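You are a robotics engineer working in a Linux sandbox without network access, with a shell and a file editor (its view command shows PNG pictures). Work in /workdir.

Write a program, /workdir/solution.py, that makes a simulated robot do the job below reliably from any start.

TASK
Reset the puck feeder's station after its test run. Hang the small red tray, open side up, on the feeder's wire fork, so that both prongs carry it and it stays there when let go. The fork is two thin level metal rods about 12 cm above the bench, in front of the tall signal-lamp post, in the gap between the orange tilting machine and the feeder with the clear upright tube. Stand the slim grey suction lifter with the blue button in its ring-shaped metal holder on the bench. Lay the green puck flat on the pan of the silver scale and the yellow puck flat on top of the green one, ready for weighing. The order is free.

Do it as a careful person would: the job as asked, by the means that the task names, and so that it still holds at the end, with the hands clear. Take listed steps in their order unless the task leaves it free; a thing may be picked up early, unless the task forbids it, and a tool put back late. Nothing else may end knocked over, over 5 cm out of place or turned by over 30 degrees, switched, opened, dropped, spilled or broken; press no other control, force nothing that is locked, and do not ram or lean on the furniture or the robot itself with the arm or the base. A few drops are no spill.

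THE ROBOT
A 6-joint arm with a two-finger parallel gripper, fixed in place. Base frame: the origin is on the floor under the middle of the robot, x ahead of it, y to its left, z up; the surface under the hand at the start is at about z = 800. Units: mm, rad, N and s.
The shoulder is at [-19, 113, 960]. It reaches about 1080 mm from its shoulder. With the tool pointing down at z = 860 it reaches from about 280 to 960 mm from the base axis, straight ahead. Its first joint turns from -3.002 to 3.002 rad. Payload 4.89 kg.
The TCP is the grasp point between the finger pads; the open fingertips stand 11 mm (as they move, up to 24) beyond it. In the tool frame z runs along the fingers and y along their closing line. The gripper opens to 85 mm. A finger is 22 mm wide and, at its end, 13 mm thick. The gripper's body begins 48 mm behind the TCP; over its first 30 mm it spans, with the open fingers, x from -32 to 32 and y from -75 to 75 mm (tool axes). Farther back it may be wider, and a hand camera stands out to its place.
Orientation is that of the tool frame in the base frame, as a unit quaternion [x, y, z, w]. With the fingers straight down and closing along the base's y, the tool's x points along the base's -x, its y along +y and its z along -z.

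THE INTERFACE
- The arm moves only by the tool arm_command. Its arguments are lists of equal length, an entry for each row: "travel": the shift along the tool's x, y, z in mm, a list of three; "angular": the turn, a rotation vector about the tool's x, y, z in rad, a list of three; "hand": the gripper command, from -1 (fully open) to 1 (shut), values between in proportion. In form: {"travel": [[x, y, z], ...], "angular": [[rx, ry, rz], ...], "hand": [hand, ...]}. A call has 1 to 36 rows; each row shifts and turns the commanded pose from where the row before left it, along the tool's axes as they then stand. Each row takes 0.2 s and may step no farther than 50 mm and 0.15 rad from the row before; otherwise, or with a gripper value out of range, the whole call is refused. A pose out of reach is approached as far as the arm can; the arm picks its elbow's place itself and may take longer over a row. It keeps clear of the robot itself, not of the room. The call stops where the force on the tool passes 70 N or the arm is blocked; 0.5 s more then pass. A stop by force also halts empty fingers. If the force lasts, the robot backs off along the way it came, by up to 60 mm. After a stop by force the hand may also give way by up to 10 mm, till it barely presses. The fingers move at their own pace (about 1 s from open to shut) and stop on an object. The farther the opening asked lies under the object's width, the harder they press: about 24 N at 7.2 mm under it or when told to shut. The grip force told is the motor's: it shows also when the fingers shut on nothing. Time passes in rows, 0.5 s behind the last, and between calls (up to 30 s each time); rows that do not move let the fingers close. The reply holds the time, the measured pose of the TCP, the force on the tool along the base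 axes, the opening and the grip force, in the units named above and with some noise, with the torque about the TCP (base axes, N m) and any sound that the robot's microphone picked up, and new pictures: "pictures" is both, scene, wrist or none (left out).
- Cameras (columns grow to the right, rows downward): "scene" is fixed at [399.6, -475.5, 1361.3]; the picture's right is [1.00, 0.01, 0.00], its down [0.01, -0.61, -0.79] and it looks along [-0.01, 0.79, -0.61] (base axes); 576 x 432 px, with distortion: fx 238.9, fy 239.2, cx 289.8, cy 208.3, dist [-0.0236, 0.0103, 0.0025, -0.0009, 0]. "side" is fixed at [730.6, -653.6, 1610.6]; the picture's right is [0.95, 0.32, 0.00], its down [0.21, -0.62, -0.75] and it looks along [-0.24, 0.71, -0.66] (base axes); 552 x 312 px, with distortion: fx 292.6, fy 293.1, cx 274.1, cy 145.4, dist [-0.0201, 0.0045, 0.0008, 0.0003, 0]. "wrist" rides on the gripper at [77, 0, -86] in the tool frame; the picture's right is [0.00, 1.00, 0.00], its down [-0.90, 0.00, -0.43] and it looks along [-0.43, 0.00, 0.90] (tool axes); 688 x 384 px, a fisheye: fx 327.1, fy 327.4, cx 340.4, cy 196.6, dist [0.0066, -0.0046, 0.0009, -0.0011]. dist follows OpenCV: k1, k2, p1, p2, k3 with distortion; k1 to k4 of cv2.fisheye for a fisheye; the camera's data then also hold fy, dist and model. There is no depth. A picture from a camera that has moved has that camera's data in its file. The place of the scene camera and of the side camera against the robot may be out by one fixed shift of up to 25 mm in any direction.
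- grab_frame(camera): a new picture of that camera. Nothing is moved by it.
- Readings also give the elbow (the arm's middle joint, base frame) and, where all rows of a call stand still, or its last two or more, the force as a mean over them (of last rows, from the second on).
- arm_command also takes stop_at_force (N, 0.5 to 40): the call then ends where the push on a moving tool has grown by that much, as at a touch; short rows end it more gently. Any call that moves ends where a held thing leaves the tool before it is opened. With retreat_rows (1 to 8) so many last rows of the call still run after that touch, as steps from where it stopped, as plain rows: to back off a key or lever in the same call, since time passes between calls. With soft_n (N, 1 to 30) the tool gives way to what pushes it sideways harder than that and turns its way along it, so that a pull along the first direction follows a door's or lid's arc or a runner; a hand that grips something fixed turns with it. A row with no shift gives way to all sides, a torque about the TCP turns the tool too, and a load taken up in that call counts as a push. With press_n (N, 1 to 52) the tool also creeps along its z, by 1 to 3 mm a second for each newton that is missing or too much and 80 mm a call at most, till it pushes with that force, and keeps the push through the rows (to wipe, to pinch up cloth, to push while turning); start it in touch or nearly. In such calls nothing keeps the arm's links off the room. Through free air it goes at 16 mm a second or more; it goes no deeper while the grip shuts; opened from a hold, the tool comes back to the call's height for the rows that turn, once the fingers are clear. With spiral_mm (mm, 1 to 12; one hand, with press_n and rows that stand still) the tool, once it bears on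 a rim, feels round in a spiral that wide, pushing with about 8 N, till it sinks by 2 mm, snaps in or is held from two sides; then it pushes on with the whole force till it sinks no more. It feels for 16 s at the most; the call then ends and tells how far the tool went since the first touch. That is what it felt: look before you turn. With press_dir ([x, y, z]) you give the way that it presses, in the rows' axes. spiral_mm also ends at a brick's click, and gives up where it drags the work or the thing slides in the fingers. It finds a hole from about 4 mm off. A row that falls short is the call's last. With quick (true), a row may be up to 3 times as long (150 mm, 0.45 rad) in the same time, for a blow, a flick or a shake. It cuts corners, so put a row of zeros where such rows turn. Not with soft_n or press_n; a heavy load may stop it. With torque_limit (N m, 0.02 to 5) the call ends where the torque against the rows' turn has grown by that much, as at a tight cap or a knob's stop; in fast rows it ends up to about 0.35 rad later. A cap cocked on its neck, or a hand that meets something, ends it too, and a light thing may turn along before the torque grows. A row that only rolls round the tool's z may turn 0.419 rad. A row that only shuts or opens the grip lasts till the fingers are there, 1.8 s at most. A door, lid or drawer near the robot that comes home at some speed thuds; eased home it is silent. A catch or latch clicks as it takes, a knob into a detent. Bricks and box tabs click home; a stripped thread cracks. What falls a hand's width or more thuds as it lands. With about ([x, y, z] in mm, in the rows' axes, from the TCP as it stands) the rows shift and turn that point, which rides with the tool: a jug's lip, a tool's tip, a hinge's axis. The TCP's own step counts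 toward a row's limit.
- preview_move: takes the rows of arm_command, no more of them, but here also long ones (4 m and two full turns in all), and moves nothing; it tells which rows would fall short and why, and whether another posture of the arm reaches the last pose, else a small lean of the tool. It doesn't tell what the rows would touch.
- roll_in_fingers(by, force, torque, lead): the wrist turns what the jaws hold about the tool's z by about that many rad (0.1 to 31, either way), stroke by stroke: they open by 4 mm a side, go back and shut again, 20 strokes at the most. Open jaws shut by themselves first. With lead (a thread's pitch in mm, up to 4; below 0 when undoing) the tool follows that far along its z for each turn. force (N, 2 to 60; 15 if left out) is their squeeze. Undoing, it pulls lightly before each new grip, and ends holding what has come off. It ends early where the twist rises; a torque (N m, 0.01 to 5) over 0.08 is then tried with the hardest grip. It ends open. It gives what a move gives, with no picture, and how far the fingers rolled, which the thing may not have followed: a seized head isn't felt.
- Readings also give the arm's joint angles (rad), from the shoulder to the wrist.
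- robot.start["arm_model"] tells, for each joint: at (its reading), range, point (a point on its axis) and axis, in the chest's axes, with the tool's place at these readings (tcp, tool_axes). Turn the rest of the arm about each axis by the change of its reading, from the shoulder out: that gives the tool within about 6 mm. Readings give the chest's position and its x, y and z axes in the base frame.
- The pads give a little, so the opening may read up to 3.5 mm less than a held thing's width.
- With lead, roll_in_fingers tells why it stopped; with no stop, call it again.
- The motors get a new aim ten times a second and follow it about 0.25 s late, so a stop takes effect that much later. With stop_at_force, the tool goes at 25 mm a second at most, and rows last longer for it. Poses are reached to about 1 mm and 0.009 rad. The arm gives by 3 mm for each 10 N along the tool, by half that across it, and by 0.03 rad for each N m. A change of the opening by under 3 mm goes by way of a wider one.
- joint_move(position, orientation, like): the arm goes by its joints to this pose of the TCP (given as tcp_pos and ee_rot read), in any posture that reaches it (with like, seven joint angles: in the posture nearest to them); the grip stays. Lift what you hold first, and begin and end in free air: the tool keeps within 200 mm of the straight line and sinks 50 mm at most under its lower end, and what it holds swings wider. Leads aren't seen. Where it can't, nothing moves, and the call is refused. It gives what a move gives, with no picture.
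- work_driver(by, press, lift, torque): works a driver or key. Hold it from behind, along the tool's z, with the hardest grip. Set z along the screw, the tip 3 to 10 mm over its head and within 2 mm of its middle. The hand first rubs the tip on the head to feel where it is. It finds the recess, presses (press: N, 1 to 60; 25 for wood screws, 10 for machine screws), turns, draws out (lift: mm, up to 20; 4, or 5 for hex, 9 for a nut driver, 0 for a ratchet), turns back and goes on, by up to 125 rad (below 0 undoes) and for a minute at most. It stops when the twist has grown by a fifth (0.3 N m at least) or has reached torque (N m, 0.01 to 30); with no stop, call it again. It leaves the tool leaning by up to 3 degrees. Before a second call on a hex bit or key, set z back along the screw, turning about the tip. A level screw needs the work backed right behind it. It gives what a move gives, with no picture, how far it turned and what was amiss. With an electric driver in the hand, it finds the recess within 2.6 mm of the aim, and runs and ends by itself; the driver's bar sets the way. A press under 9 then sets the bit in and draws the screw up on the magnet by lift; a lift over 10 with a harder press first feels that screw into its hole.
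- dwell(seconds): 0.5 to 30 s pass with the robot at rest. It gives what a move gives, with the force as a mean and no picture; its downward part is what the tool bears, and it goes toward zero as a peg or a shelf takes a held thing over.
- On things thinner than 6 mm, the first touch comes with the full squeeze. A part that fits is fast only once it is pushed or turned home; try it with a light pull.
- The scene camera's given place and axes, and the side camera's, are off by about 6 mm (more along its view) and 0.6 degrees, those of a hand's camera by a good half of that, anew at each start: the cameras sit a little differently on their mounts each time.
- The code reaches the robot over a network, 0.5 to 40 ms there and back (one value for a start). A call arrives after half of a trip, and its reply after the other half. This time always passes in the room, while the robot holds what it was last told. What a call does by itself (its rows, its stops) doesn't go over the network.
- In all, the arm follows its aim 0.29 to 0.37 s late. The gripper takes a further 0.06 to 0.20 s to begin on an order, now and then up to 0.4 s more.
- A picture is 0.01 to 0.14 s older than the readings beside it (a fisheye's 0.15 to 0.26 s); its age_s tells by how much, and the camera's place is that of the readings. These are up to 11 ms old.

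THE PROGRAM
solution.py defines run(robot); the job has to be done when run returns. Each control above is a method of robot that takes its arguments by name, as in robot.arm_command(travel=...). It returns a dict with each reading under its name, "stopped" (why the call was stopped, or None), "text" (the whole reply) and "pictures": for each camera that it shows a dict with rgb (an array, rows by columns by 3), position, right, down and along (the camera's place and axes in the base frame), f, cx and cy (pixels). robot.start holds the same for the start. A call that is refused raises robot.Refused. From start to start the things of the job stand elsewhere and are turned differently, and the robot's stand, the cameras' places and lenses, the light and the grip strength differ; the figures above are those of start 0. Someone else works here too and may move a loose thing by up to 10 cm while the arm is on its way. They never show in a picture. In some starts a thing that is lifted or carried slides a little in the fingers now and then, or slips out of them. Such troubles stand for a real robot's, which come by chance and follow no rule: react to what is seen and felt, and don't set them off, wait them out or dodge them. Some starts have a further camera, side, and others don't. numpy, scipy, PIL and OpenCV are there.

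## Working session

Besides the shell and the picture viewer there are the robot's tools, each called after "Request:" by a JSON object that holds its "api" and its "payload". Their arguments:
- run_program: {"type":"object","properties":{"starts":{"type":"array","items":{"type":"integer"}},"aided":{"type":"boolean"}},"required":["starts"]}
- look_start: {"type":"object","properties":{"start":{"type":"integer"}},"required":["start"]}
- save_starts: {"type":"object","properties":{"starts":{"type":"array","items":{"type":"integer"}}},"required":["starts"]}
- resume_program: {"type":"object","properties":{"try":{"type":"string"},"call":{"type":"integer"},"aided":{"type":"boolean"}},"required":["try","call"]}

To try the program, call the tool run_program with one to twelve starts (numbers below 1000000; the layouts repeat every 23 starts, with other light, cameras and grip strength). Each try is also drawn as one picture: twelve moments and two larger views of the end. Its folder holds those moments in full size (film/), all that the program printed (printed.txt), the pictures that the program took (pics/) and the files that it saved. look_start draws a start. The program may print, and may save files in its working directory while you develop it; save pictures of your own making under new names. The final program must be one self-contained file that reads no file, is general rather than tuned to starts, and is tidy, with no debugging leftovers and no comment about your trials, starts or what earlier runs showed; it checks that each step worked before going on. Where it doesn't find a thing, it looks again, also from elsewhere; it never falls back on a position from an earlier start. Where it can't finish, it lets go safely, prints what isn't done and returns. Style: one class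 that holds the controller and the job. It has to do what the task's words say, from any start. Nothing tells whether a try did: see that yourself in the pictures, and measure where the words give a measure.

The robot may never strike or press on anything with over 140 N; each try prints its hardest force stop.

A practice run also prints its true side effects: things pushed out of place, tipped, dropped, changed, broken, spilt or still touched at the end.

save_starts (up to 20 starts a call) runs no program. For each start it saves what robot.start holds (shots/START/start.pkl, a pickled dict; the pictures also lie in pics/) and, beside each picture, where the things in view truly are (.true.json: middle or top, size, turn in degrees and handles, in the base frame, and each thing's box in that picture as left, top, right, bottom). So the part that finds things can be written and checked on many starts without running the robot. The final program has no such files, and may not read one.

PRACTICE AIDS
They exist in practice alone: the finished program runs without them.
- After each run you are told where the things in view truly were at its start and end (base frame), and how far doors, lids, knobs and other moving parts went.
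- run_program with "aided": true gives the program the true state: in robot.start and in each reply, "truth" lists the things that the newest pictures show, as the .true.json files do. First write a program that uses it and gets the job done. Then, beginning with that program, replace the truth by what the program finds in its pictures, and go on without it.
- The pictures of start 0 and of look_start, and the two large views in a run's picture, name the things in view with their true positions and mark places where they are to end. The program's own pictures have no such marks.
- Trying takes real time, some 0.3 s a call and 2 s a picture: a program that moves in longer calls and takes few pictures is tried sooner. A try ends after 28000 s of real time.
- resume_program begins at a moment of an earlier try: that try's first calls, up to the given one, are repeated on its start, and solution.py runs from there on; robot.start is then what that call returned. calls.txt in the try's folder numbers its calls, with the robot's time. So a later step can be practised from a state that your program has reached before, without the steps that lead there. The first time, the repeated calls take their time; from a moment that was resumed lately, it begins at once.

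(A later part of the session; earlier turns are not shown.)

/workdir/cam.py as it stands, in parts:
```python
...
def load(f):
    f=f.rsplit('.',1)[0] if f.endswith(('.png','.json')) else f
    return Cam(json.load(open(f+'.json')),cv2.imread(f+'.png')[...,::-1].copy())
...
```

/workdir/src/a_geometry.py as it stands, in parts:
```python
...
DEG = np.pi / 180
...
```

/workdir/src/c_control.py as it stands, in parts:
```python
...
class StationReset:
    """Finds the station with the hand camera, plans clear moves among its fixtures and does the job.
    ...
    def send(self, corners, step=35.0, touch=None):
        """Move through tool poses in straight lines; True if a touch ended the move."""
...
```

```bash
cd /workdir; cat src/b_vision.py; cat dev/t1.py
```

```text
# ---------------------------------------------------------------- pictures

HUES = {  # middle and half range of the hue in degrees, least saturation
    "red": (354, 11, 0.45), "orange": (17, 11, 0.5), "yellow": (45, 13, 0.5),
    "green": (135, 32, 0.35), "blue": (208, 22, 0.4),
}


def project(shot, points):
    """The pixels at which the hand's fisheye shows these points."""
    local = (np.asarray(points, float) - shot.camera[:3, 3]) @ shot.camera[:3, :3]
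    across = np.hypot(local[..., 0], local[..., 1]) + 1e-9
    angle = np.arctan2(across, local[..., 2])
    bent = angle * np.polyval([*shot.dist[::-1], 1], np.minimum(angle, 1.3) ** 2)
    return local[..., :2] * (bent / across)[..., None] * shot.focal + shot.centre


def local_rays(shot, pixels):
    """The directions of pixels in the camera's own axes."""
    flat = (np.asarray(pixels, float) - shot.centre) / shot.focal
    bent = angle = np.linalg.norm(flat, axis=-1, keepdims=True) + 1e-9
    for _ in range(4):
        angle = bent / np.polyval([*shot.dist[::-1], 1], angle ** 2)
    return np.concatenate([flat / bent * np.sin(angle), np.cos(angle)], -1)


def sample(image, pixels):
    """The image's values at these pixels, and zero outside it."""
    pixels = np.asarray(pixels, np.float32)
    grid = pixels.reshape(-1, pixels.shape[-2], 2)
    return cv2.remap(image, grid, None, cv2.INTER_LINEAR).reshape(pixels.shape[:-1])


def clear_view(shot):
    """1 where the picture shows the room, 0 on the hand and outside the lens's circle."""
    mask = np.zeros(shot.rgb.shape[:2], np.uint8)
    cv2.circle(mask, tuple(int(c) for c in shot.centre), int(1.06 * shot.focal[0]), 1, -1)
    half, tip = shot.opening / 2, finger_reach(shot.opening)
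    parts = [((-11, 11), (half, half + 9), (tip - 38, tip)),
             ((-14, 14), (half + 1, half + 15), (tip - 46, tip - 24)),
             ((-20, 20), (half + 1, half + 33), (tip - 72, tip - 44)),
             ((-20, 20), (2, half + 10), (-90, tip - 62)),
             ((-7, 7), (60, 79), (-95, -35))]
    for side, bounds in itertools.product((-1, 1), parts):
        corners = np.array(list(itertools.product(*bounds))) * (1, side, 1)
        pixels = project(shot, apply(shot.tool, corners))
        cv2.fillConvexPoly(mask, cv2.convexHull(np.round(pixels).astype(np.int32)), 0)
    return cv2.erode(mask, np.ones((9, 9), np.uint8), borderValue=0).astype(np.float32)


def white_level(shots):
    """The colour of the bright grey bench, to take out exposure and colour cast."""
    pixels = np.concatenate([shot.rgb[shot.clear > 0][::7] for shot in shots]).astype(np.float32)
    top = pixels.max(1)
    return np.median(pixels[(top > np.median(top)) & (top < 245) & (np.ptp(pixels, axis=1) < 0.3 * top)], axis=0)


def layer(shot, kind):
    """How much each pixel looks like a colour of HUES, 'bright' or 'dark'."""
    if kind not in shot.layers:
        rgb = shot.rgb.astype(np.float32) / shot.white
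        if kind == "bright":
            image = rgb.mean(2)
        elif kind == "dark":
            image = np.clip(1 - rgb[..., 0], 0, 1)
        else:
            hue, saturation, value = cv2.split(cv2.cvtColor(cv2.GaussianBlur(rgb, (0, 0), 0.6), cv2.COLOR_RGB2HSV))
            middle, span, least = HUES[kind]
            off = np.abs((hue - middle + 180) % 360 - 180)
            core = ((off < span) & (saturation > least) & (value > 0.17)).astype(np.uint8)
            core = cv2.morphologyEx(core, cv2.MORPH_OPEN, np.ones((2, 2), np.uint8), anchor=(0, 0)) if False else core
            chroma = saturation * value * (off < span + 12)
            near = cv2.dilate(chroma * core, np.ones((5, 5), np.uint8))
            image = np.clip(chroma / np.maximum(near, 0.1), 0, 1) * (near > 0)
        shot.layers[kind] = image.astype(np.float32)
    return shot.layers[kind]


def mean_over(shots, kind, points):
    """A layer's mean over the pictures that show these points, and how many do."""
    total = count = 0
    for shot in shots:
        pixels = project(shot, points)
        seen = sample(shot.clear, pixels)
        total, count = total + seen * sample(layer(shot, kind), pixels), count + seen
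    return total / np.maximum(count, 0.5), count


def plane(place, x, y, z, step):
    """A level grid of points in the frame `place`: rows along its y, columns along its x."""
    gx, gy = np.meshgrid(np.arange(x[0], x[1] + 1e-6, step), np.arange(y[0], y[1] + 1e-6, step))
    return apply(place, np.stack([gx, gy, np.full_like(gx, z)], -1))


def slot_heading(shots):
    """The direction across the bench's slots, away from the robot."""
    angles, weights = [], []
    for shot in shots:
        grid = plane(frame(shot.camera[:3, 3] * (1, 1, 0)), (-350, 350), (-350, 350), BENCH, 2.0)
        pixels = project(shot, grid)
        image = cv2.GaussianBlur(sample(layer(shot, "bright"), pixels), (0, 0), 1.0)
        seen = cv2.erode(sample(shot.clear, pixels), np.ones((9, 9), np.uint8)) > 0.9
        slope = cv2.Scharr(image, -1, 1, 0) + 1j * cv2.Scharr(image, -1, 0, 1)
        doubled = cv2.blur((slope ** 2).real, (9, 9)) + 1j * cv2.blur((slope ** 2).imag, (9, 9))
        angles.append(np.angle(doubled[seen]))
        weights.append(np.sqrt(np.abs(doubled[seen])))
    angles, weights = np.concatenate(angles), np.concatenate(weights)
    counts, edges = np.histogram(angles, 90, (-np.pi, np.pi), weights=weights)
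    best = edges[counts.argmax()] + np.pi / 90
    for width in (6 * DEG, 4 * DEG, 3 * DEG, 3 * DEG):
        off = wrap(angles - best)
        best += np.average(off, weights=weights * np.exp(-(off / width) ** 2))
    return wrap(best) / 2


def mount_error(shots):
    """How the hand camera truly sits against its given place, from features seen in several pictures."""
    sift = cv2.SIFT_create(contrastThreshold=0.015, enable_precise_upscale=True)
    features = []
    for shot in shots:
        grey = np.clip(150 * layer(shot, "bright"), 0, 255).astype(np.uint8)
        keys, codes = sift.detectAndCompute(grey, cv2.erode(shot.clear, np.ones((9, 9))).astype(np.uint8))
        features.append((local_rays(shot, [key.pt for key in keys]), np.sqrt(codes / codes.sum(1, keepdims=True))))
    places = np.array([shot.given for shot in shots])
    matches = []
    for (i, (rays_i, codes_i)), (j, (rays_j, codes_j)) in itertools.combinations(enumerate(features), 2):
        unlike = 1 - codes_i @ codes_j.T
        partner, (best, second) = unlike.argmin(1), np.partition(unlike, 1, axis=1)[:, :2].T
        u, v = rays_i @ places[i, :3, :3].T, rays_j[partner] @ places[j, :3, :3].T
        base, normal = places[j, :3, 3] - places[i, :3, 3], np.cross(u, v)
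        spread = np.linalg.norm(normal, axis=1) + 1e-9
        ranges = np.array([(np.cross(base, w) * normal).sum(1) / spread ** 2 for w in (v, u)])
        good = ((unlike.argmin(0)[partner] == np.arange(len(u))) & (best < 0.7 * second) & (spread > 0.08)
                & (ranges.min(0) > 100) & (ranges.max(0) < 900) & (np.abs(normal @ base) < 20 * spread)
                & (places[i, 2, 3] + ranges[0] * u[:, 2] > BENCH - 20))
        matches += [(i, j, *rays_i[k], *rays_j[partner[k]], np.hypot(*ranges[:, k])) for k in np.flatnonzero(good)]
    if len(matches) < 40:
        return np.eye(4)
    matches = np.array(matches)
    first, second = matches[:, :2].astype(int).T

    def misses(error):
        true = places @ frame(error[:3], error[3:])
        u = np.einsum("nij,nj->ni", true[first, :3, :3], matches[:, 2:5])
        v = np.einsum("nij,nj->ni", true[second, :3, :3], matches[:, 5:8])
        gap = ((true[second, :3, 3] - true[first, :3, 3]) * unit(np.cross(u, v))).sum(1)
        return np.r_[gap / matches[:, 8] / 0.001, error[:3] / 4, error[3:] / 0.007]

    error = np.zeros(6)
    for scale in (5, 2, 1):
        error = least_squares(misses, error, loss="cauchy", f_scale=scale, x_scale=[1] * 3 + [0.003] * 3).x
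    return frame(error[:3], error[3:])


def run(robot):
    import pickle,time
    j=StationReset(robot)
    t0=time.process_time()
    q=robot.start['joint angles']
    A=j.find_station(); B=j.survey()
    print('station',np.round(j.station[:2,3]),np.degrees(heading_of(j.station)),'cpu',time.process_time()-t0)
    F=[]
    a=heading_of(j.station)
    for x,y,z,h,l in((60,-330,1050,90,35),(75,-170,1000,110,35),(30,-140,1000,90,38)):
        j.travel(np.r_[j.at(x,y,z),a+h*DEG,l*DEG]); F.append(j.snap())
    for s in A+B+F: s.layers={}
    pickle.dump((A,B,F,j.station),open('survey.pkl','wb'))
```

```bash
cd /workdir; cat src/c_control.py
```

```text
# ---------------------------------------------------------------- the controller and the job

class StationReset:
    """Finds the station with the hand camera, plans clear moves among its fixtures and does the job.

    A step that goes wrong raises RuntimeError; the job loop then lets go, looks again and retries.
    """

    def __init__(self, robot):
        self.robot = robot
        self.station = None   # the station's frame in the base frame
        self.things = {}      # name: pose, of the loose things where they were last seen
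        self.held = None      # name of the thing in the hand
        self.in_hand = None   # its pose in the tool frame
        self.mount = np.eye(4)
        self.white = None
        self.command = -1.0
        self.pose = np.zeros(5)
        self.read(robot.start)
        self.measure_arm(robot.start)

    # ------------------------------------------------------------ the arm

    def read(self, reply):
        self.reply = reply
        self.opening = float(reply["width"])
        self.tool = frame(reply["tcp_pos"], Rotation.from_quat(reply["ee_rot"]).as_rotvec())
        heading = heading_of(self.tool, 1) - np.pi / 2
        forward = self.tool[0, 2] * np.cos(heading) + self.tool[1, 2] * np.sin(heading)
        joints = reply["joint angles"]
        nearby = joints[0] - joints[-1]
        self.pose = np.r_[reply["tcp_pos"], nearby + wrap(heading - nearby), np.arctan2(forward, -self.tool[2, 2])]
        return reply

    def measure_arm(self, start):
        model = start["arm_model"]
        points, axes = np.array(model["point"]), np.array(model["axis"])
        side = axes[1]

        def span(a, b):
            return np.linalg.norm(np.cross(points[b] - points[a], side))

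        wrist = points[5] + axes[5] * ((points[6] - points[5]) @ axes[5])
        self.arm = SimpleNamespace(
            base=points[0] + start["chest position"], limits=np.array(model["range"])[[0, 1, 3, 4, 6]],
            offsets=(points[[1, 3, 5]] - points[0]) @ side, upper=span(1, 3), fore=span(3, 4),
            link=np.linalg.norm(wrist - points[5]), hand=np.linalg.norm(model["tcp"] - wrist))

    def posture(self, poses):
        """For tool poses: whether the arm takes each with ease, and balls that cover the arm there."""
        arm, axes = self.arm, tool_axes(poses)
        wrist = poses[:, :3] - arm.hand * axes[..., 2] - arm.base
        radius = np.hypot(wrist[:, 0], wrist[:, 1])
        swing = np.arctan2(wrist[:, 1], wrist[:, 0]) - np.arcsin(np.minimum(arm.offsets[2] / radius, 1))
        out, up = np.c_[np.cos(swing), np.sin(swing), 0 * swing], np.array([0, 0, 1.0])
        side = np.cross(up, out)
        link = np.cross(axes[..., 2], side)
        bend = np.linalg.norm(link, axis=1)
        link = unit(link)
        knee = wrist - arm.link * link
        ahead, above = (knee * out).sum(1), knee[:, 2]
        cosine = (ahead ** 2 + above ** 2 - arm.upper ** 2 - arm.fore ** 2) / (2 * arm.upper * arm.fore)
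        elbow = np.arccos(np.clip(cosine, -1, 1))
        shoulder = np.arctan2(ahead, above) - np.arctan2(arm.fore * np.sin(elbow), arm.upper + arm.fore * np.cos(elbow))
        pitch = shoulder + elbow + np.pi / 2 - np.arctan2((link * out).sum(1), link[:, 2])
        roll = np.arctan2((link * axes[..., 1]).sum(1), -(link * axes[..., 0]).sum(1))
        roll = swing - poses[:, 3] + wrap(roll - swing + poses[:, 3])
        joints = np.c_[swing, shoulder, elbow, pitch, roll]
        easy = (((joints > arm.limits[:, 0] + 0.12) & (joints < arm.limits[:, 1] - 0.12)).all(1)
                & (elbow > 0.25) & (bend > 0.3) & (ahead > 120))
        bent = arm.upper * (np.sin(shoulder)[:, None] * out + np.cos(shoulder)[:, None] * up)
        fore_end = knee + (arm.offsets[1] - arm.offsets[2]) * side
        tubes = [(wrist, knee - 35 * link, 4, 41), (knee, fore_end - 35 * side, 4, 41),
                 (fore_end, bent + arm.offsets[1] * side, 10, 45)]
        centres = np.concatenate([np.linspace(a, b, count, axis=1) for a, b, count, _ in tubes], 1) + arm.base
        return easy, centres, np.concatenate([[radius] * count for _, _, count, radius in tubes])

    def obstacles(self, skip):
        solids = [prism(frame(self.arm.base - (0, 0, 100)), (400, 400, 340), 200)]
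        if self.station is not None:
            fixed = [solid for name, solid in FIXTURES.items() if name not in skip]
            if not self.things:
                fixed.append(LOOSE_THINGS_BOUND)
            solids += [(self.station @ place, half, radius) for place, half, radius in fixed]
        for name, place in self.things.items():
            if name not in skip and name != self.held:
                size, radius = SIZES[name]
                solids.append(prism(place @ frame((0, 0, size[2] / 2)), size, radius))
        return solids

    def clearance(self, poses, opening=None, skip=(), load=True):
        """The least room round the arm, the hand and its load at each pose; negative where it can't be."""
        poses = np.atleast_2d(poses)
        balls = hand_balls(self.opening if opening is None else opening)
        own = len(balls)
        if self.held and load:
            size, radius = SIZES[self.held]
            points = outline(size[:2], radius, np.linspace(0, size[2], 2 + int(size[2] / 30)))[::4]
            balls = np.r_[balls, np.c_[apply(self.in_hand, points), np.zeros(len(points))]]
        easy, arm_centres, arm_radii = self.posture(poses)
        centres = np.einsum("nij,kj->nki", tool_axes(poses), balls[:, :3]) + poses[:, None, :3]
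        room = (centres[:, FINGER_BALLS:own, 2] - balls[FINGER_BALLS:own, 3]).min(1) - BENCH
        own_base, *solids = self.obstacles(skip)
        room = np.minimum(room, (distance_to(own_base, centres) - balls[:, 3]).min(1))
        centres, radii = np.concatenate([centres, arm_centres], 1), np.r_[balls[:, 3], arm_radii]
        for solid in solids:
            room = np.minimum(room, (distance_to(solid, centres) - radii).min(1))
        return np.where(easy, room, -100.0)

    def send(self, corners, step=35.0, touch=None):
        """Move through tool poses in straight lines; True if a touch ended the move."""
        poses = interpolate([self.pose, *corners], step, 0.11)[1:]
        options = {"stop_at_force": touch} if touch else {}
        for first in range(0, len(poses), 36):
            frames = [self.tool] + [tool_frame(pose) for pose in poses[first:first + 36]]
            rows = [np.linalg.inv(a) @ b for a, b in zip(frames, frames[1:])]
            reply = self.read(self.robot.arm_command(
                travel=[row[:3, 3].tolist() for row in rows],
                angular=[Rotation.from_matrix(row[:3, :3]).as_rotvec().tolist() for row in rows],
                hand=[self.command] * len(rows), **options))
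            if touch and "as much as was asked" in (reply["stopped"] or ""):
                return True
            if reply["stopped"]:
                raise RuntimeError(f"a move was cut short ({reply['stopped']})")
        if np.linalg.norm(self.pose[:3] - poses[-1, :3]) > 10:
            raise RuntimeError("the arm fell short of its aim")
        return False

    def trim(self, pose, tolerance=0.8):
        """Take out what is left of the pose error."""
        for _ in range(4):
            error = pose - self.pose
            if np.linalg.norm(error[:3]) < tolerance and np.abs(error[3:]).max() < 0.006:
                break
            self.send([pose])

    def travel(self, goal, skip=()):
        """Go to a pose by the shortest of several routes that keeps well clear of everything."""
        start, routes = self.pose, []
        if self.station is None:
            return self.send([goal])
        hubs = [apply(self.station, (x, y, 0))[:2] for x, y in ((60, -480), (-60, -600), (80, -620))]
        lowest = max(start[2], goal[2])
        routes.append([start, goal])
        for height in [lowest] + [z for z in (900, 960, 1030, 1100, 1180, 1270) if z > lowest + 20]:
            a, b = np.r_[start[:2], height, start[3:]], np.r_[goal[:2], height, goal[3:]]
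            routes.append([start, a, b, goal])
            for hub in hubs:
                turn = [np.r_[hub, height, start[3:]], np.r_[hub, height, goal[3:]]]
                routes += [[start, a, *turn, b, goal], [start, *turn, goal]]
        routes.sort(key=lambda route: np.linalg.norm(np.diff(route, axis=0) * (1, 1, 1, 150, 150), axis=1).sum())
        ends = np.clip(self.clearance([start, goal], skip=skip), -100, 25) - 2
        best, best_lack = None, 8.0
        for route in routes:
            poses = interpolate(route, 15, 0.08)
            gone = np.linalg.norm((poses[:, None] - [start, goal]) * (1, 1, 1, 150, 150), axis=2)
            wanted = np.minimum((ends + 0.15 * gone).min(1), 25)
            lack = (wanted - self.clearance(poses, skip=skip)).max()
            if lack < best_lack:
                best, best_lack = route, lack
            if lack <= 0:
                break
        if best is None:
            raise RuntimeError("no clear way for the arm")
        self.send(best[1:], step=25.0 if self.held else 40.0)

    def set_opening(self, opening):
        self.command = float(np.clip(1 - 2 * opening / FULLY_OPEN, -1, 1))
        self.read(self.robot.arm_command(travel=[[0, 0, 0]], angular=[[0, 0, 0]], hand=[self.command]))

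    # ------------------------------------------------------------ looking

    def snap(self):
        """A picture of the hand camera, with the arm at rest."""
        self.read(self.robot.dwell(seconds=0.5))
        picture = self.robot.grab_frame(camera="wrist")["pictures"]["wrist"]
        axes = np.array([picture["right"], picture["down"], picture["along"]]).T
        given = frame(picture["position"], Rotation.from_matrix(axes).as_rotvec())
        shot = SimpleNamespace(
            rgb=np.asarray(picture["rgb"]), given=given, camera=given @ self.mount, tool=self.tool,
            opening=self.opening, focal=np.array([picture["f"], picture.get("fy", picture["f"])]),
            centre=np.array([picture["cx"], picture["cy"]]), dist=np.asarray(picture.get("dist", [0.0]), float),
            white=self.white, layers={})
        shot.clear = clear_view(shot)
        return shot

    def look_at(self, point, distance, heading=None, slant=10 * DEG):
        """Picture a point from about this distance, heading and slant, or the nearest that has room."""
        heading = self.pose[3] if heading is None else heading
        turn, tip, stretch = np.reshape(np.meshgrid(
            np.arange(-24, 25) * 15 * DEG, np.arange(-2, 4) * 10 * DEG, (1.0, 1.25, 1.6)), (3, -1))
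        poses = np.zeros((len(turn), 5))
        poses[:, 3], poses[:, 4] = heading + turn, slant + tip - SIGHT_ANGLE
        sight = distance * stretch[:, None] * (-np.sin(SIGHT_ANGLE), 0, np.cos(SIGHT_ANGLE))
        poses[:, :3] = point - np.einsum("nij,nj->ni", tool_axes(poses), CAMERA_AT + sight)
        cost = np.abs(wrap(turn)) + 2.5 * np.abs(tip) + 2 * stretch + 0.01 * np.abs(poses[:, 3] - self.pose[3])
        usable = self.clearance(poses) > 25
        if not usable.any():
            raise RuntimeError("no room to look from")
        self.travel(poses[np.where(usable, cost, np.inf).argmin()])
        return self.snap()

    def at(self, x, y, z=BENCH):
        """A point of the station's frame in the base frame."""
        return apply(self.station, (x, y, z))

    def find_station(self):
        """Look round from high up; the slots give the station's heading, the orange cradle its rough place."""
        self.send([np.r_[self.pose[:2], max(self.pose[2], 1260), self.pose[3:]]])
        shots = []
        for fan in ((-45, -12, 21, 54), (87, 70, 38, 5, -28, -62, -90)):
            swing = np.arctan2(self.pose[1], self.pose[0])
            for angle in sorted(np.array(fan) * DEG, reverse=bool(swing > 0)):
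                place = self.arm.base[:2] + 470 * np.array([np.cos(angle), np.sin(angle)])
                self.send([np.r_[place, 1290, angle, -5 * DEG]], step=45.0)
                shots.append(self.snap())
            self.white = white_level(shots)
            for shot in shots:
                shot.white, shot.layers = self.white, {}
            facing = frame(turn=(0, 0, slot_heading(shots)))
            grid = plane(facing, (0, 1100), (-700, 1100), CRADLE[2, 3], 8.0)
            orange, views = mean_over(shots, "orange", grid)
            body = np.where(views > 1.5, orange ** 2, 0).astype(np.float32)
            match = cv2.blur(body, (13, 37)) - 0.5 * cv2.blur(body, (25, 49))
            if match.max() > 0.25:
                middle = grid.reshape(-1, 3)[match.argmax()]
                self.station = frame(middle - apply(facing, CRADLE[:3, 3])) @ facing
                return shots
        raise RuntimeError("the station was not found")

    def survey(self):
        """Pictures of the whole work area, from many sides."""
        views = [(-150, -470, 420, 80, 15), (130, -330, 420, 40, 25), (140, -560, 400, -50, 10),
                 (124, -775, 330, 5, 42), (124, -775, 330, -100, 5), (-250, -700, 400, -75, 15),
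                 (-250, -660, 400, 20, 0)]
        facing = heading_of(self.station)
        return [self.look_at(self.at(x, y), distance, facing + heading * DEG, slant * DEG)
                for x, y, distance, heading, slant in views]
```

```bash
cd /workdir; cat cam.py mont.py tab2.py; cat dev/base.py | head -60; cat shots/0/pics/*wrist*.true.json | head -c 2500
```

```text
import json,cv2,numpy as np
class Cam:
    def __init__(s,d,rgb=None):
        s.c=np.array(d['position'],float)
        A=np.array([d['right'],d['down'],d['along']],float)
        u,_,vt=np.linalg.svd(A); s.A=u@vt
        s.fx=d['f'];s.fy=d.get('fy',d['f']);s.cx=d['cx'];s.cy=d['cy'];s.dist=np.array(d.get('dist',[0]*5),float);s.fish=d.get('model')=='fisheye'
        s.rgb=d.get('rgb',rgb)
        s.K=np.array([[s.fx,0,s.cx],[0,s.fy,s.cy],[0,0,1]])
    def proj(s,P):
        P=np.asarray(P,float);q=(P-s.c)@s.A.T
        x,y,z=q[...,0],q[...,1],q[...,2]
        if s.fish:
            r=np.hypot(x,y)+1e-9;t=np.arctan2(r,z);k=s.dist;t2=t*t
            td=t*(1+t2*(k[0]+t2*(k[1]+t2*(k[2]+t2*k[3]))))
            u,v=x*td/r,y*td/r
        else:
            a,b=x/z,y/z;r2=a*a+b*b;k1,k2,p1,p2,k3=s.dist
            g=1+r2*(k1+r2*(k2+r2*k3))
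            u=a*g+2*p1*a*b+p2*(r2+2*a*a);v=b*g+p1*(r2+2*b*b)+2*p2*a*b
        return np.stack([s.fx*u+s.cx,s.fy*v+s.cy],-1)
    def ray(s,uv):
        uv=np.asarray(uv,float);sh=uv.shape[:-1];uv=uv.reshape(-1,2)
        if s.fish:
            a=(uv[:,0]-s.cx)/s.fx;b=(uv[:,1]-s.cy)/s.fy;td=np.hypot(a,b)+1e-12;t=td.copy();k=s.dist
            for _ in range(6):
                t2=t*t;t=td/(1+t2*(k[0]+t2*(k[1]+t2*(k[2]+t2*k[3]))))
            d=np.stack([a/td*np.sin(t),b/td*np.sin(t),np.cos(t)],-1)
        else:
            n=cv2.undistortPoints(uv.reshape(-1,1,2),s.K,s.dist).reshape(-1,2)
            d=np.c_[n,np.ones(len(n))];d/=np.linalg.norm(d,axis=1)[:,None]
        return (d@s.A).reshape(sh+(3,))
    def onz(s,uv,z):
        d=s.ray(uv);return s.c+d*((z-s.c[2])/d[...,2])[...,None]
def load(f):
    f=f.rsplit('.',1)[0] if f.endswith(('.png','.json')) else f
    return Cam(json.load(open(f+'.json')),cv2.imread(f+'.png')[...,::-1].copy())
def virt(cam,target,fov_mm,size=600,up=(0,0,1)):
    """upright pinhole view from the same place, centred on target"""
    al=np.array(target,float)-cam.c;D=np.linalg.norm(al);al/=D
    r=np.cross(al,up);r/=np.linalg.norm(r);dn=np.cross(al,r)
    f=size*D/fov_mm
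    v=Cam(dict(position=cam.c,right=r,down=dn,along=al,f=f,cx=size/2,cy=size/2))
    u=(np.arange(size)-size/2)/f
    X,Y=np.meshgrid(u,u)
    m=cam.proj(cam.c+100*(al+X[...,None]*r+Y[...,None]*dn)).astype(np.float32)
    v.rgb=cv2.remap(cam.rgb,m[...,0],m[...,1],cv2.INTER_CUBIC)
    return v
def ortho(cam,c,half,res,z,a=0):
    n=int(2*half/res);u=(np.arange(n)-(n-1)/2)*res
    X,Y=np.meshgrid(u,-u);ca,sa=np.cos(a),np.sin(a)
    P=np.stack([c[0]+ca*X-sa*Y,c[1]+sa*X+ca*Y,np.full_like(X,z)],-1)
    m=cam.proj(P).astype(np.float32)
    return cv2.remap(cam.rgb,m[...,0],m[...,1],cv2.INTER_CUBIC)
def tri(cams,uvs):
    A=np.zeros((3,3));b=np.zeros(3)
    for c,uv in zip(cams,uvs):
        d=c.ray(uv);M=np.eye(3)-np.outer(d,d);A+=M;b+=M@c.c
    p=np.linalg.solve(A,b)
    return p,[np.round(c.proj(p)-uv,1).tolist() for c,uv in zip(cams,uvs)]
import sys,cv2,numpy as np
def mont(files,out,cols=3,scale=1.0,label=True):
    ims=[]
    for f in files:
        im=cv2.imread(f) if isinstance(f,str) else f
        if scale!=1: im=cv2.resize(im,None,fx=scale,fy=scale,interpolation=cv2.INTER_CUBIC if scale>1 else cv2.INTER_AREA)
        ims.append(im)
    h=max(i.shape[0] for i in ims);w=max(i.shape[1] for i in ims)
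    rows=(len(ims)+cols-1)//cols
    M=np.zeros((rows*h,cols*w,3),np.uint8)
    for k,i in enumerate(ims):
        M[k//cols*h:k//cols*h+i.shape[0],k%cols*w:k%cols*w+i.shape[1]]=i
        if label and isinstance(files[k],str): cv2.putText(M,files[k][-32:],(k%cols*w+3,k//cols*h+12),0,0.4,(0,255,255),1)
    cv2.imwrite(out,M)
if __name__=='__main__':
    mont(sys.argv[4:],sys.argv[1],int(sys.argv[2]),float(sys.argv[3]))
import json,pickle,glob,numpy as np
def truth(s):
    T={}
    for f in sorted(glob.glob(f'shots/{s}/pics/*.true.json')):
        for t in json.load(open(f))['things']:
            T[(t['name'],tuple(t.get('centre',t.get('top'))))]=t
    return list(T.values())
def station(s):
    T=truth(s)
    h=[t for t in T if t['name']=='lifter holder'][0]
    a=np.radians(h['yaw']);R=np.array([[np.cos(a),-np.sin(a)],[np.sin(a),np.cos(a)]])
    o=np.array(h['top'][:2])-R@np.array([124,-775])
    return o,a,R
if __name__=='__main__':
  for s in range(23):
    T=truth(s);o,a,R=station(s)
    out=[f'{s:2d} yaw {np.degrees(a):4.0f} base {np.round(R.T@-o).astype(int)}']
    for t in T:
        if t['name'] in('catch tray','suction lifter','puck','bench scale pan'):
            p=R.T@(np.array(t.get('centre',t.get('top'))[:2])-o)
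            out.append(f"{t['name'][:3]} {np.round(p).astype(int)}"+(f" {t['yaw']-np.degrees(a):.0f}" if t['name'][0] in 'cb' else '')+(f" tilt{t['tilt']}" if t.get('tilt') else ''))
    print(' '.join(out))
  names={}
  for s in range(40):
    T=truth(s);o,a,R=station(s)
    for t in T:
        if t['name'] not in names:
            p=t.get('centre',t.get('top'))
            names[t['name']]=(np.round(R.T@(np.array(p[:2])-o)),p[2],{k:v for k,v in t.items() if k not in('name','box','centre','top')})
  for k,v in names.items(): print(k,v)
import numpy as np, cv2, pickle
from scipy.spatial.transform import Rotation as Rot
def rz(a): return Rot.from_rotvec([0,0,a]).as_matrix()
DOWN=np.diag([-1.,1,-1])
class B:
    def __init__(s,robot):
        s.r=robot; s.last=robot.start; s.hand=-1; s.n=0; s.log=[]
        T=robot.start.get('truth')
        s.truth={}
        s.note(robot.start)
    def note(s,rep):
        s.last=rep
        s.p=np.array(rep['tcp_pos'],float); s.R=Rot.from_quat(rep['ee_rot']).as_matrix()
        for t in rep.get('truth') or []:
            s.truth[t['name']]=t
        return rep
    def setst(s,o,a):
        s.o=np.array([o[0],o[1],0.]); s.a=a; s.S=rz(a)
    def W(s,p): return s.o+s.S@np.array(p,float)
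    def rows(s,p,R,step=40,astep=0.13):
        d=np.array(p)-s.p; rv=Rot.from_matrix(s.R.T@R).as_rotvec()
        n=int(max(1,np.ceil(np.linalg.norm(d)/step),np.ceil(np.linalg.norm(rv)/astep)))
        tr=[];an=[];Rc=s.R.copy();dR=Rot.from_rotvec(rv/n).as_matrix()
        for i in range(n):
            tr.append((Rc.T@d/n).tolist());an.append((rv/n).tolist());Rc=Rc@dR
        return tr,an
    def go(s,p,R=None,step=40,**kw):
        R=s.R if R is None else R
        tr,an=s.rows(p,R,step)
        for i in range(0,len(tr),36):
            rep=s.note(s.r.arm_command(travel=tr[i:i+36],angular=an[i:i+36],hand=[s.hand]*len(tr[i:i+36]),**kw))
        e=np.round(s.p-p,1); 
        print('go',np.round(p),'err',e,np.round(Rot.from_matrix(s.R.T@R).as_rotvec(),4),'stop',rep['stopped'],'F',rep['wrist_force'],'q',rep['joint angles'],'t',rep['clock'])
        return rep
    def grip(s,h,n=1):
        s.hand=h
        rep=s.note(s.r.arm_command(travel=[[0,0,0]]*n,angular=[[0,0,0]]*n,hand=[h]*n))
        print('grip',h,rep['width'],rep['finger_force'],rep['wrist_force'],rep['moment'])
        return rep
    def pic(s,cam='wrist'):
        rep=s.r.grab_frame(camera=cam)
        for t in rep.get('truth') or []: s.truth[t['name']]=t
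        return rep
    def camto(s,c,target,up_az=None):
        # tool pose so that the camera sits at c and looks at target; picture right is level
        al=np.array(target,float)-c; al/=np.linalg.norm(al)
        if up_az is None: up_az=np.arctan2(al[1],al[0])
        f=np.array([np.cos(up_az),np.sin(up_az),0])
        right=np.cross([0,0,1.],f); right-=al*(right@al); right/=np.linalg.norm(right)
        down=np.cross(al,right)
        C=np.column_stack([right,down,al])
        Ct=np.array([[0,1,0],[-0.9022,0,-0.4312],[-0.4312,0,0.9022]]).T
        R=C@Ct.T
        R=Rot.from_matrix(R).as_matrix()
        return c-R@np.array([77,0,-86.]),R
{"time_s": 0.0, "things": [{"name": "catch tray", "centre": [346.0, 27.0, 817.0], "size": [90.0, 120.0, 35.0], "yaw": -52.0, "tilt": 0, "foot_top_z": [800.0, 835.0], "box": [99, 59, 185, 154]}, {"name": "tray fork under the feeder outlet", "top": [611.0, 505.0, 925.0], "size": [92.0, 124.0], "yaw": 0.0}, {"name": "suction lifter", "centre": [689.0, -114.0, 864.0], "size": [31.0, 31.0, 129.0], "yaw": 88.0, "tilt": 0, "foot_top_z": [800.0, 929.0], "box": [93, 265, 125, 308]}, {"name": "lifter holder", "top": [735.0, -270.0, 842.0], "size": [36.0, 36.0], "yaw": 0.0}, {"name": "puck", "centre": [806.0, -17.0, 810.0], "size": [54.0, 54.0, 20.0], "yaw": 162.0, "tilt": 0, "foot_top_z": [800.0, 820.0], "box": [165, 296, 177, 311]}, {"name": "bench scale pan", "top": [345.0, -245.0, 818.0], "size": [146.0, 140.0], "yaw": 0.0}, {"name": "puck", "centre": [799.0, 279.0, 810.0], "size": [54.0, 54.0, 20.0], "yaw": 55.0, "tilt": 0, "foot_top_z": [800.0, 820.0], "box": [286, 304, 313, 327]}, {"name": "orange cradle", "centre": [474.0, 369.0, 1057.0], "moves": "turns", "axis": [0.0, 1.0, 0.0], "pivot": [474.0, 525.0, 1057.0], "now": 41.0, "shut_open":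 [-45.0, 45.0], "box": [144, 207, 543, 302]}]}
```

View /workdir/start0/pics/000_scene.png

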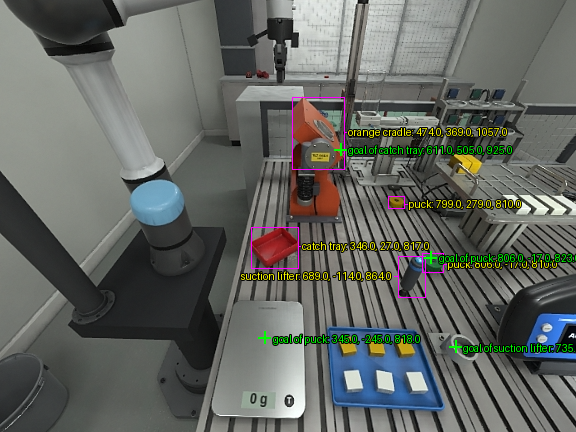

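```bash
cd /workdir; sed -i '/if False else core/d' src/b_vision.py
cat > build.sh <<'E'
#!/bin/bash
# usage: build.sh [tail file]
cd /workdir
cat src/a_geometry.py src/b_vision.py src/c_control.py ${1:-src/z_run.py} > solution.py
python3 -m py_compile solution.py && wc -l solution.py
E
chmod +x build.sh; ./build.sh dev/t1.py
```

```text
592 solution.py
```

Request:
{"api": "run_program", "payload": {"starts": [0,1,2], "aided": true}}

```text
start 0: the program ran to its end; ended at 59 s after 43 calls; force stops 0; side effects: cradle is still touched; picture: runs/008_start0/film.png
truly, at the start (base frame, mm): catch tray middle [346.0, 27.0, 817.0], turned -52.0 degrees; tray fork under the feeder outlet top [611.0, 505.0, 925.0], turned 0.0 degrees; suction lifter middle [689.0, -114.0, 864.0], turned 88.0 degrees; lifter holder top [735.0, -270.0, 842.0], turned 0.0 degrees; puck middle [806.0, -17.0, 810.0], turned 162.0 degrees; bench scale pan top [345.0, -245.0, 818.0], turned 0.0 degrees; puck middle [799.0, 279.0, 810.0], turned 55.0 degrees; orange cradle middle [474.0, 369.0, 1057.0], turned to 41.0 degrees (shut -45.0, open 45.0)
truly, at the end (base frame, mm): catch tray middle [346.0, 27.0, 817.0], turned -52.0 degrees; tray fork under the feeder outlet top [611.0, 505.0, 925.0], turned 0.0 degrees; suction lifter middle [689.0, -114.0, 864.0], turned 88.0 degrees; lifter holder top [735.0, -270.0, 842.0], turned 0.0 degrees; puck middle [806.0, -17.0, 810.0], turned 162.0 degrees; bench scale pan top [345.0, -245.0, 818.0], turned 0.0 degrees; puck middle [799.0, 279.0, 810.0], turned 55.0 degrees; orange cradle middle [474.0, 369.0, 1057.0], turned to 41.0 degrees (shut -45.0, open 45.0); pusher middle [797.0, 505.0, 1055.0], slid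 to 0.0 (shut 0.0, open 78.0); box middle [930.0, 223.0, 1016.0], turned 1.0 degrees; box middle [932.0, 225.0, 996.0], turned 1.0 degrees; box middle [963.0, 225.0, 996.0], turned 1.0 degrees; box middle [962.0, 223.0, 1016.0], turned 0.0 degrees
truly, parts that move: orange cradle turns from -45 (shut) to 45 (open) degrees: 41 at the start, 41 to 41 on the way, 41 at the end; lifter button slides from 0 (shut) to 2 (open) mm: -0 at the start, -0 to -0 on the way, -0 at the end; pusher slides from 0 (shut) to 78 (open) mm: 0 at the start, 0 to 0 on the way, 0 at the end; pendant feed key slides from 0 (shut) to 2 (open) mm: -0 at the start, -0 to -0 on the way, -0 at the end; scan key slides from 0 (shut) to 2 (open) mm: -0 at the start, -0 to -0 on the way, -0 at the end; clear key slides from 0 (shut) to 2 (open) mm: -0 at the start, -0 to -0 on the way, -0 at the end; bench scale tare button slides from 0 (shut) to 2 (open) mm: -0 at the start, -0 to -0 on the way, -0 at the end
station [594. 539.] -0.06233230636553636 cpu 2.1724377290000003

start 1: the program crashed; ended at 16 s after 14 calls; force stops 0; side effects: none; picture: runs/008_start1/film.png
truly, at the start (base frame, mm): catch tray middle [393.0, 383.0, 817.0], turned 167.0 degrees; tray fork under the feeder outlet top [75.0, 789.0, 925.0], turned 45.0 degrees; suction lifter middle [639.0, 488.0, 864.0], turned -55.0 degrees; lifter holder top [711.0, 329.0, 842.0], turned 45.0 degrees; puck middle [545.0, 681.0, 810.0], turned -155.0 degrees; bench scale pan top [406.0, 82.0, 818.0], turned 45.0 degrees; puck middle [443.0, 709.0, 810.0], turned 155.0 degrees; bench scale tare button middle [518.0, 47.0, 819.0], slid to -0.0 (shut 0.0, open 2.0); square block middle [579.0, 156.0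, 814.0], turned 50.0 degrees; square block middle [535.0, 200.0, 814.0], turned 56.0 degrees; bench scale middle [419.0, 69.0, 809.0], turned 45.0 degrees; square block middle [622.0, 199.0, 814.0], turned 37.0 degrees; square block middle [578.0, 243.0, 814.0], turned 42.0 degrees
truly, at the end (base frame, mm): catch tray middle [393.0, 383.0, 817.0], turned 167.0 degrees; tray fork under the feeder outlet top [75.0, 789.0, 925.0], turned 45.0 degrees; suction lifter middle [639.0, 488.0, 864.0], turned -55.0 degrees; lifter holder top [711.0, 329.0, 842.0], turned 45.0 degrees; puck middle [545.0, 681.0, 810.0], turned -155.0 degrees; bench scale pan top [406.0, 82.0, 818.0], turned 45.0 degrees; puck middle [443.0, 709.0, 810.0], turned 155.0 degrees
truly, parts that move: bench scale tare button slides from 0 (shut) to 2 (open) mm: -0 at the start, -0 to -0 on the way, -0 at the end; orange cradle turns from -45 (shut) to 45 (open) degrees: 41 at the start, 41 to 41 on the way, 41 at the end
Traceback (most recent call last):
  File "solution.py", line 585, in run
    A=j.find_station(); B=j.survey()
  File "solution.py", line 554, in find_station
    self.send([np.r_[place, 1290, angle, -5 * DEG]], step=45.0)
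    ~~~~~~~~~^^^^^^^^^^^^^^^^^^^^^^^^^^^^^^^^^^^^^^^^^^^^^^^^^^
  File "solution.py", line 465, in send
    raise RuntimeError("the arm fell short of its aim")
RuntimeError: the arm fell short of its aim

start 2: the program ran to its end; ended at 56 s after 43 calls; force stops 0; side effects: cradle is still touched; picture: runs/008_start2/film.png
truly, at the start (base frame, mm): catch tray middle [504.0, -85.0, 817.0], turned 105.0 degrees; tray fork under the feeder outlet top [661.0, 455.0, 925.0], turned 0.0 degrees; suction lifter middle [708.0, -209.0, 864.0], turned 88.0 degrees; lifter holder top [785.0, -320.0, 842.0], turned 0.0 degrees; puck middle [761.0, -127.0, 810.0], turned -44.0 degrees; bench scale pan top [395.0, -339.0, 818.0], turned 0.0 degrees; puck middle [755.0, 168.0, 810.0], turned 124.0 degrees; lifter button middle [708.0, -209.0, 931.0], slid to -0.0 (shut 0.0, open 2.0); square block middle [570.0, -347.0, 814.0], turned 11.0 degrees; bench scale middle [395.0, -357.0, 809.0], turned 0.0 degrees; square block middle [630.0, -347.0, 814.0], turned -3.0 degrees; square block middle [570.0, -409.0, 814.0], turned 5.0 degrees; bench scale tare button middle [450.0, -443.0, 819.0], slid to -0.0 (shut 0.0, open 2.0); block tray middle [630.0, -377.0, 808.0], turned -1.0 degrees; square block middle [630.0, -409.0, 814.0], turned -8.0 degrees; square block middle [690.0, -347.0, 814.0], turned 6.0 degrees
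truly, at the end (base frame, mm): catch tray middle [504.0, -85.0, 817.0], turned 105.0 degrees; tray fork under the feeder outlet top [661.0, 455.0, 925.0], turned 0.0 degrees; suction lifter middle [708.0, -209.0, 864.0], turned 88.0 degrees; lifter holder top [785.0, -320.0, 842.0], turned 0.0 degrees; puck middle [761.0, -127.0, 810.0], turned -44.0 degrees; bench scale pan top [395.0, -339.0, 818.0], turned 0.0 degrees; puck middle [755.0, 168.0, 810.0], turned 124.0 degrees; orange cradle middle [524.0, 319.0, 1057.0], turned to 41.0 degrees (shut -45.0, open 45.0); pusher middle [847.0, 455.0, 1055.0], slid to 0.0 (shut 0.0, open 78.0); box middle [980.0, 173.0, 1016.0], turned 1.0 degrees; box middle [982.0, 175.0, 996.0], turned 1.0 degrees; box middle [1012.0, 173.0, 1016.0], turned 0.0 degrees; box middle [1013.0, 175.0, 996.0], turned 1.0 degrees
truly, parts that move: lifter button slides from 0 (shut) to 2 (open) mm: -0 at the start, -0 to -0 on the way, -0 at the end; bench scale tare button slides from 0 (shut) to 2 (open) mm: -0 at the start, -0 to -0 on the way, -0 at the end; orange cradle turns from -45 (shut) to 45 (open) degrees: 41 at the start, 41 to 41 on the way, 41 at the end; pendant feed key slides from 0 (shut) to 2 (open) mm: -0 at the start, -0 to -0 on the way, -0 at the end; scan key slides from 0 (shut) to 2 (open) mm: -0 at the start, -0 to -0 on the way, -0 at the end; mode switch turns from -35 (shut) to 35 (open) degrees: 35 at the start, 35 to 35 on the way, 35 at the end; clear key slides from 0 (shut) to 2 (open) mm: -0 at the start, -0 to -0 on the way, -0 at the end; pusher slides from 0 (shut) to 78 (open) mm: 0 at the start, 0 to 0 on the way, 0 at the end
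station [634. 466.] -0.1691632951737058 cpu 2.2141823439999997
```

```bash
cd /workdir; cat runs/008_start1/calls.txt | cut -c1-260 | tail -8; ls runs/008_start1 runs/008_start0; python3 - <<'E'
import pickle
s=pickle.load(open('shots/1/start.pkl','rb'))
print(s['tcp_pos'],s['ee_rot'],s['joint angles']); print(s['arm_model']['range'])
E
```

```text
7 7.2 s grab_frame
8 9.2 s arm_command
9 10.2 s dwell
10 10.2 s grab_frame
11 12.1 s arm_command
12 13.1 s dwell
13 13.1 s grab_frame
14 15.7 s arm_command
runs/008_start0:
calls.txt
film
film.png
pics
printed.txt
solution.py
survey.pkl

runs/008_start1:
calls.txt
film
film.png
pics
printed.txt
solution.py
[529.5, 105.1, 1232.7] [0.0, 1.0, 0.0, 0.0] [-0.063, -0.045, 0.0, 1.384, 1.339, 1.571, -0.063]
[[-2.96706, 2.96706], [-1.65806, 1.95477], [0.0, 0.0], [0.03491, 2.86234], [-1.15192, 4.76475], [-2.96706, 2.96706], [-3.05433, 3.05433]]
```

View /workdir/runs/008_start0/film.png

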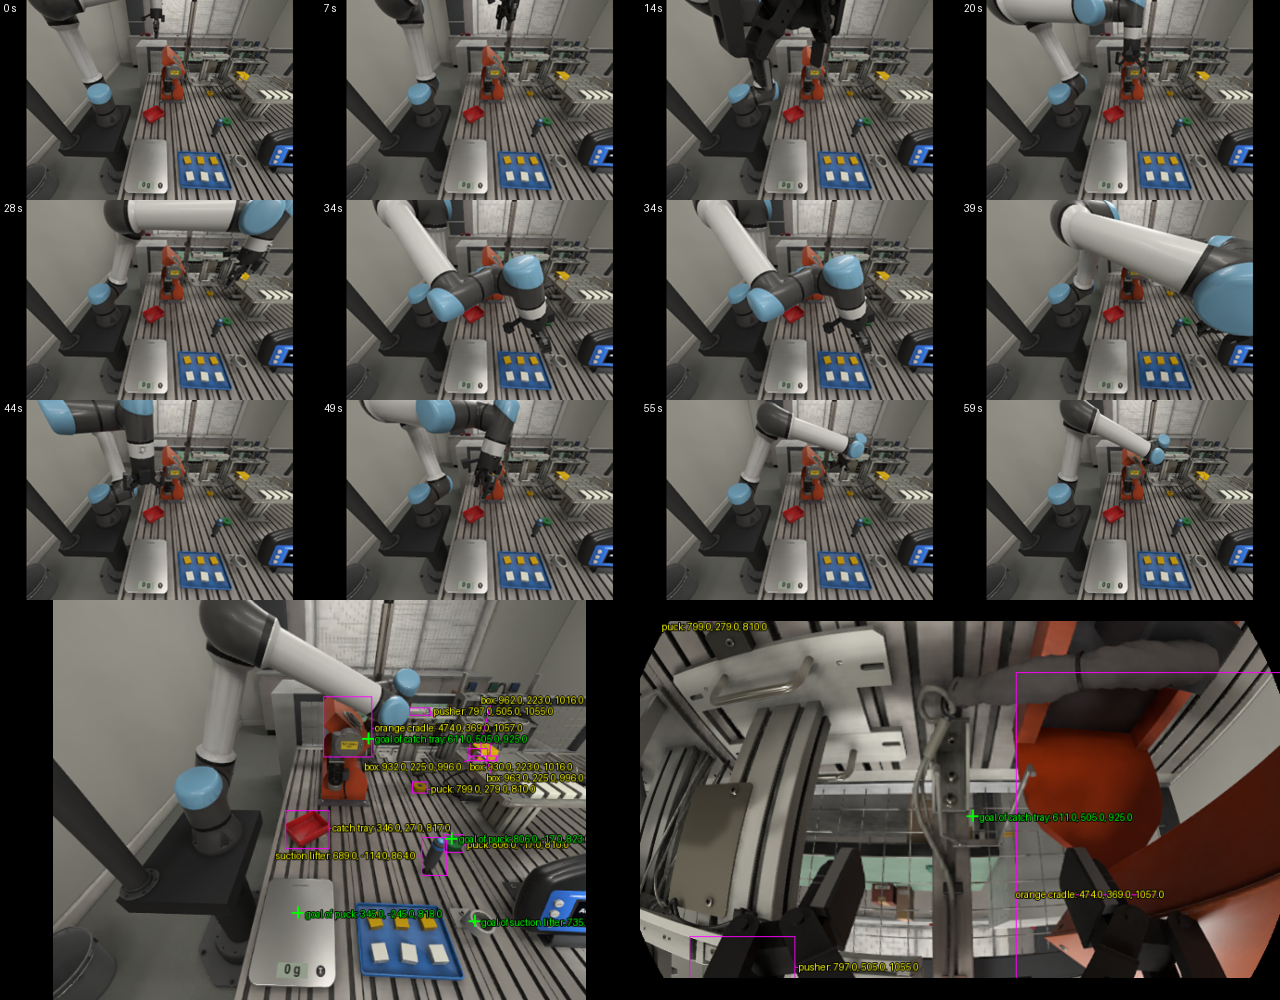

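View /workdir/runs/008_start1/film.png

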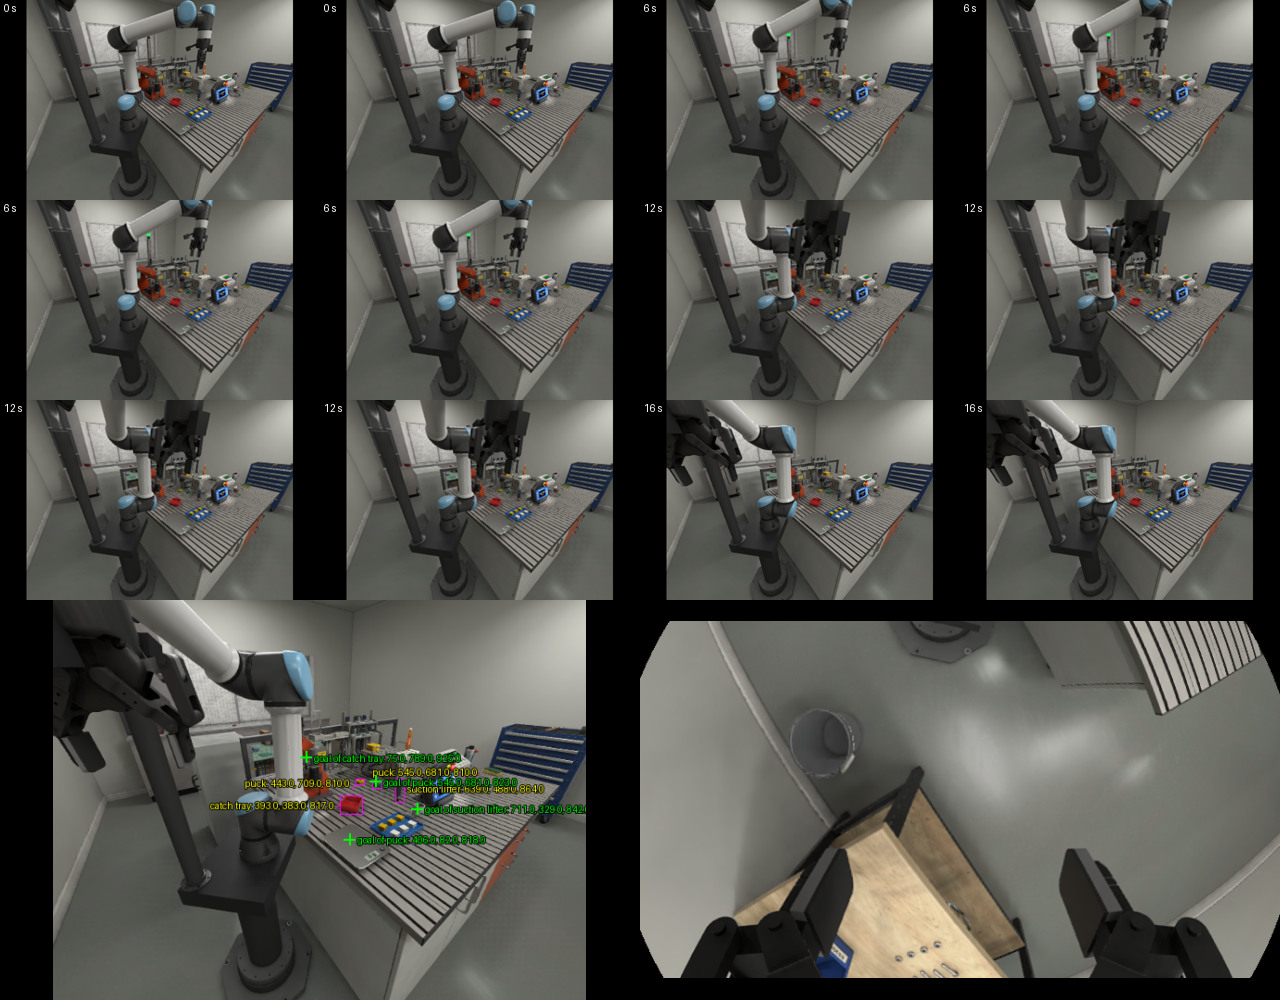

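```bash
cd /workdir; cat > dev/t0.py <<'E'


def run(robot):
    j=StationReset(robot)
    print(j.reply['text'][:900])
    print(j.pose)
    for ang in (-12,-30,-45):
      for z in (1290,1200):
        a=ang*DEG
        place=j.arm.base[:2]+470*np.array([np.cos(a),np.sin(a)])
        try: j.send([np.r_[place,z,a,-5*DEG]],step=45.)
        except RuntimeError as e: print('ERR',e,j.reply['text'][:700])
        print(ang,z,np.round(place),np.round(j.pose,2))
E
./build.sh dev/t0.py
```

```text
590 solution.py
```

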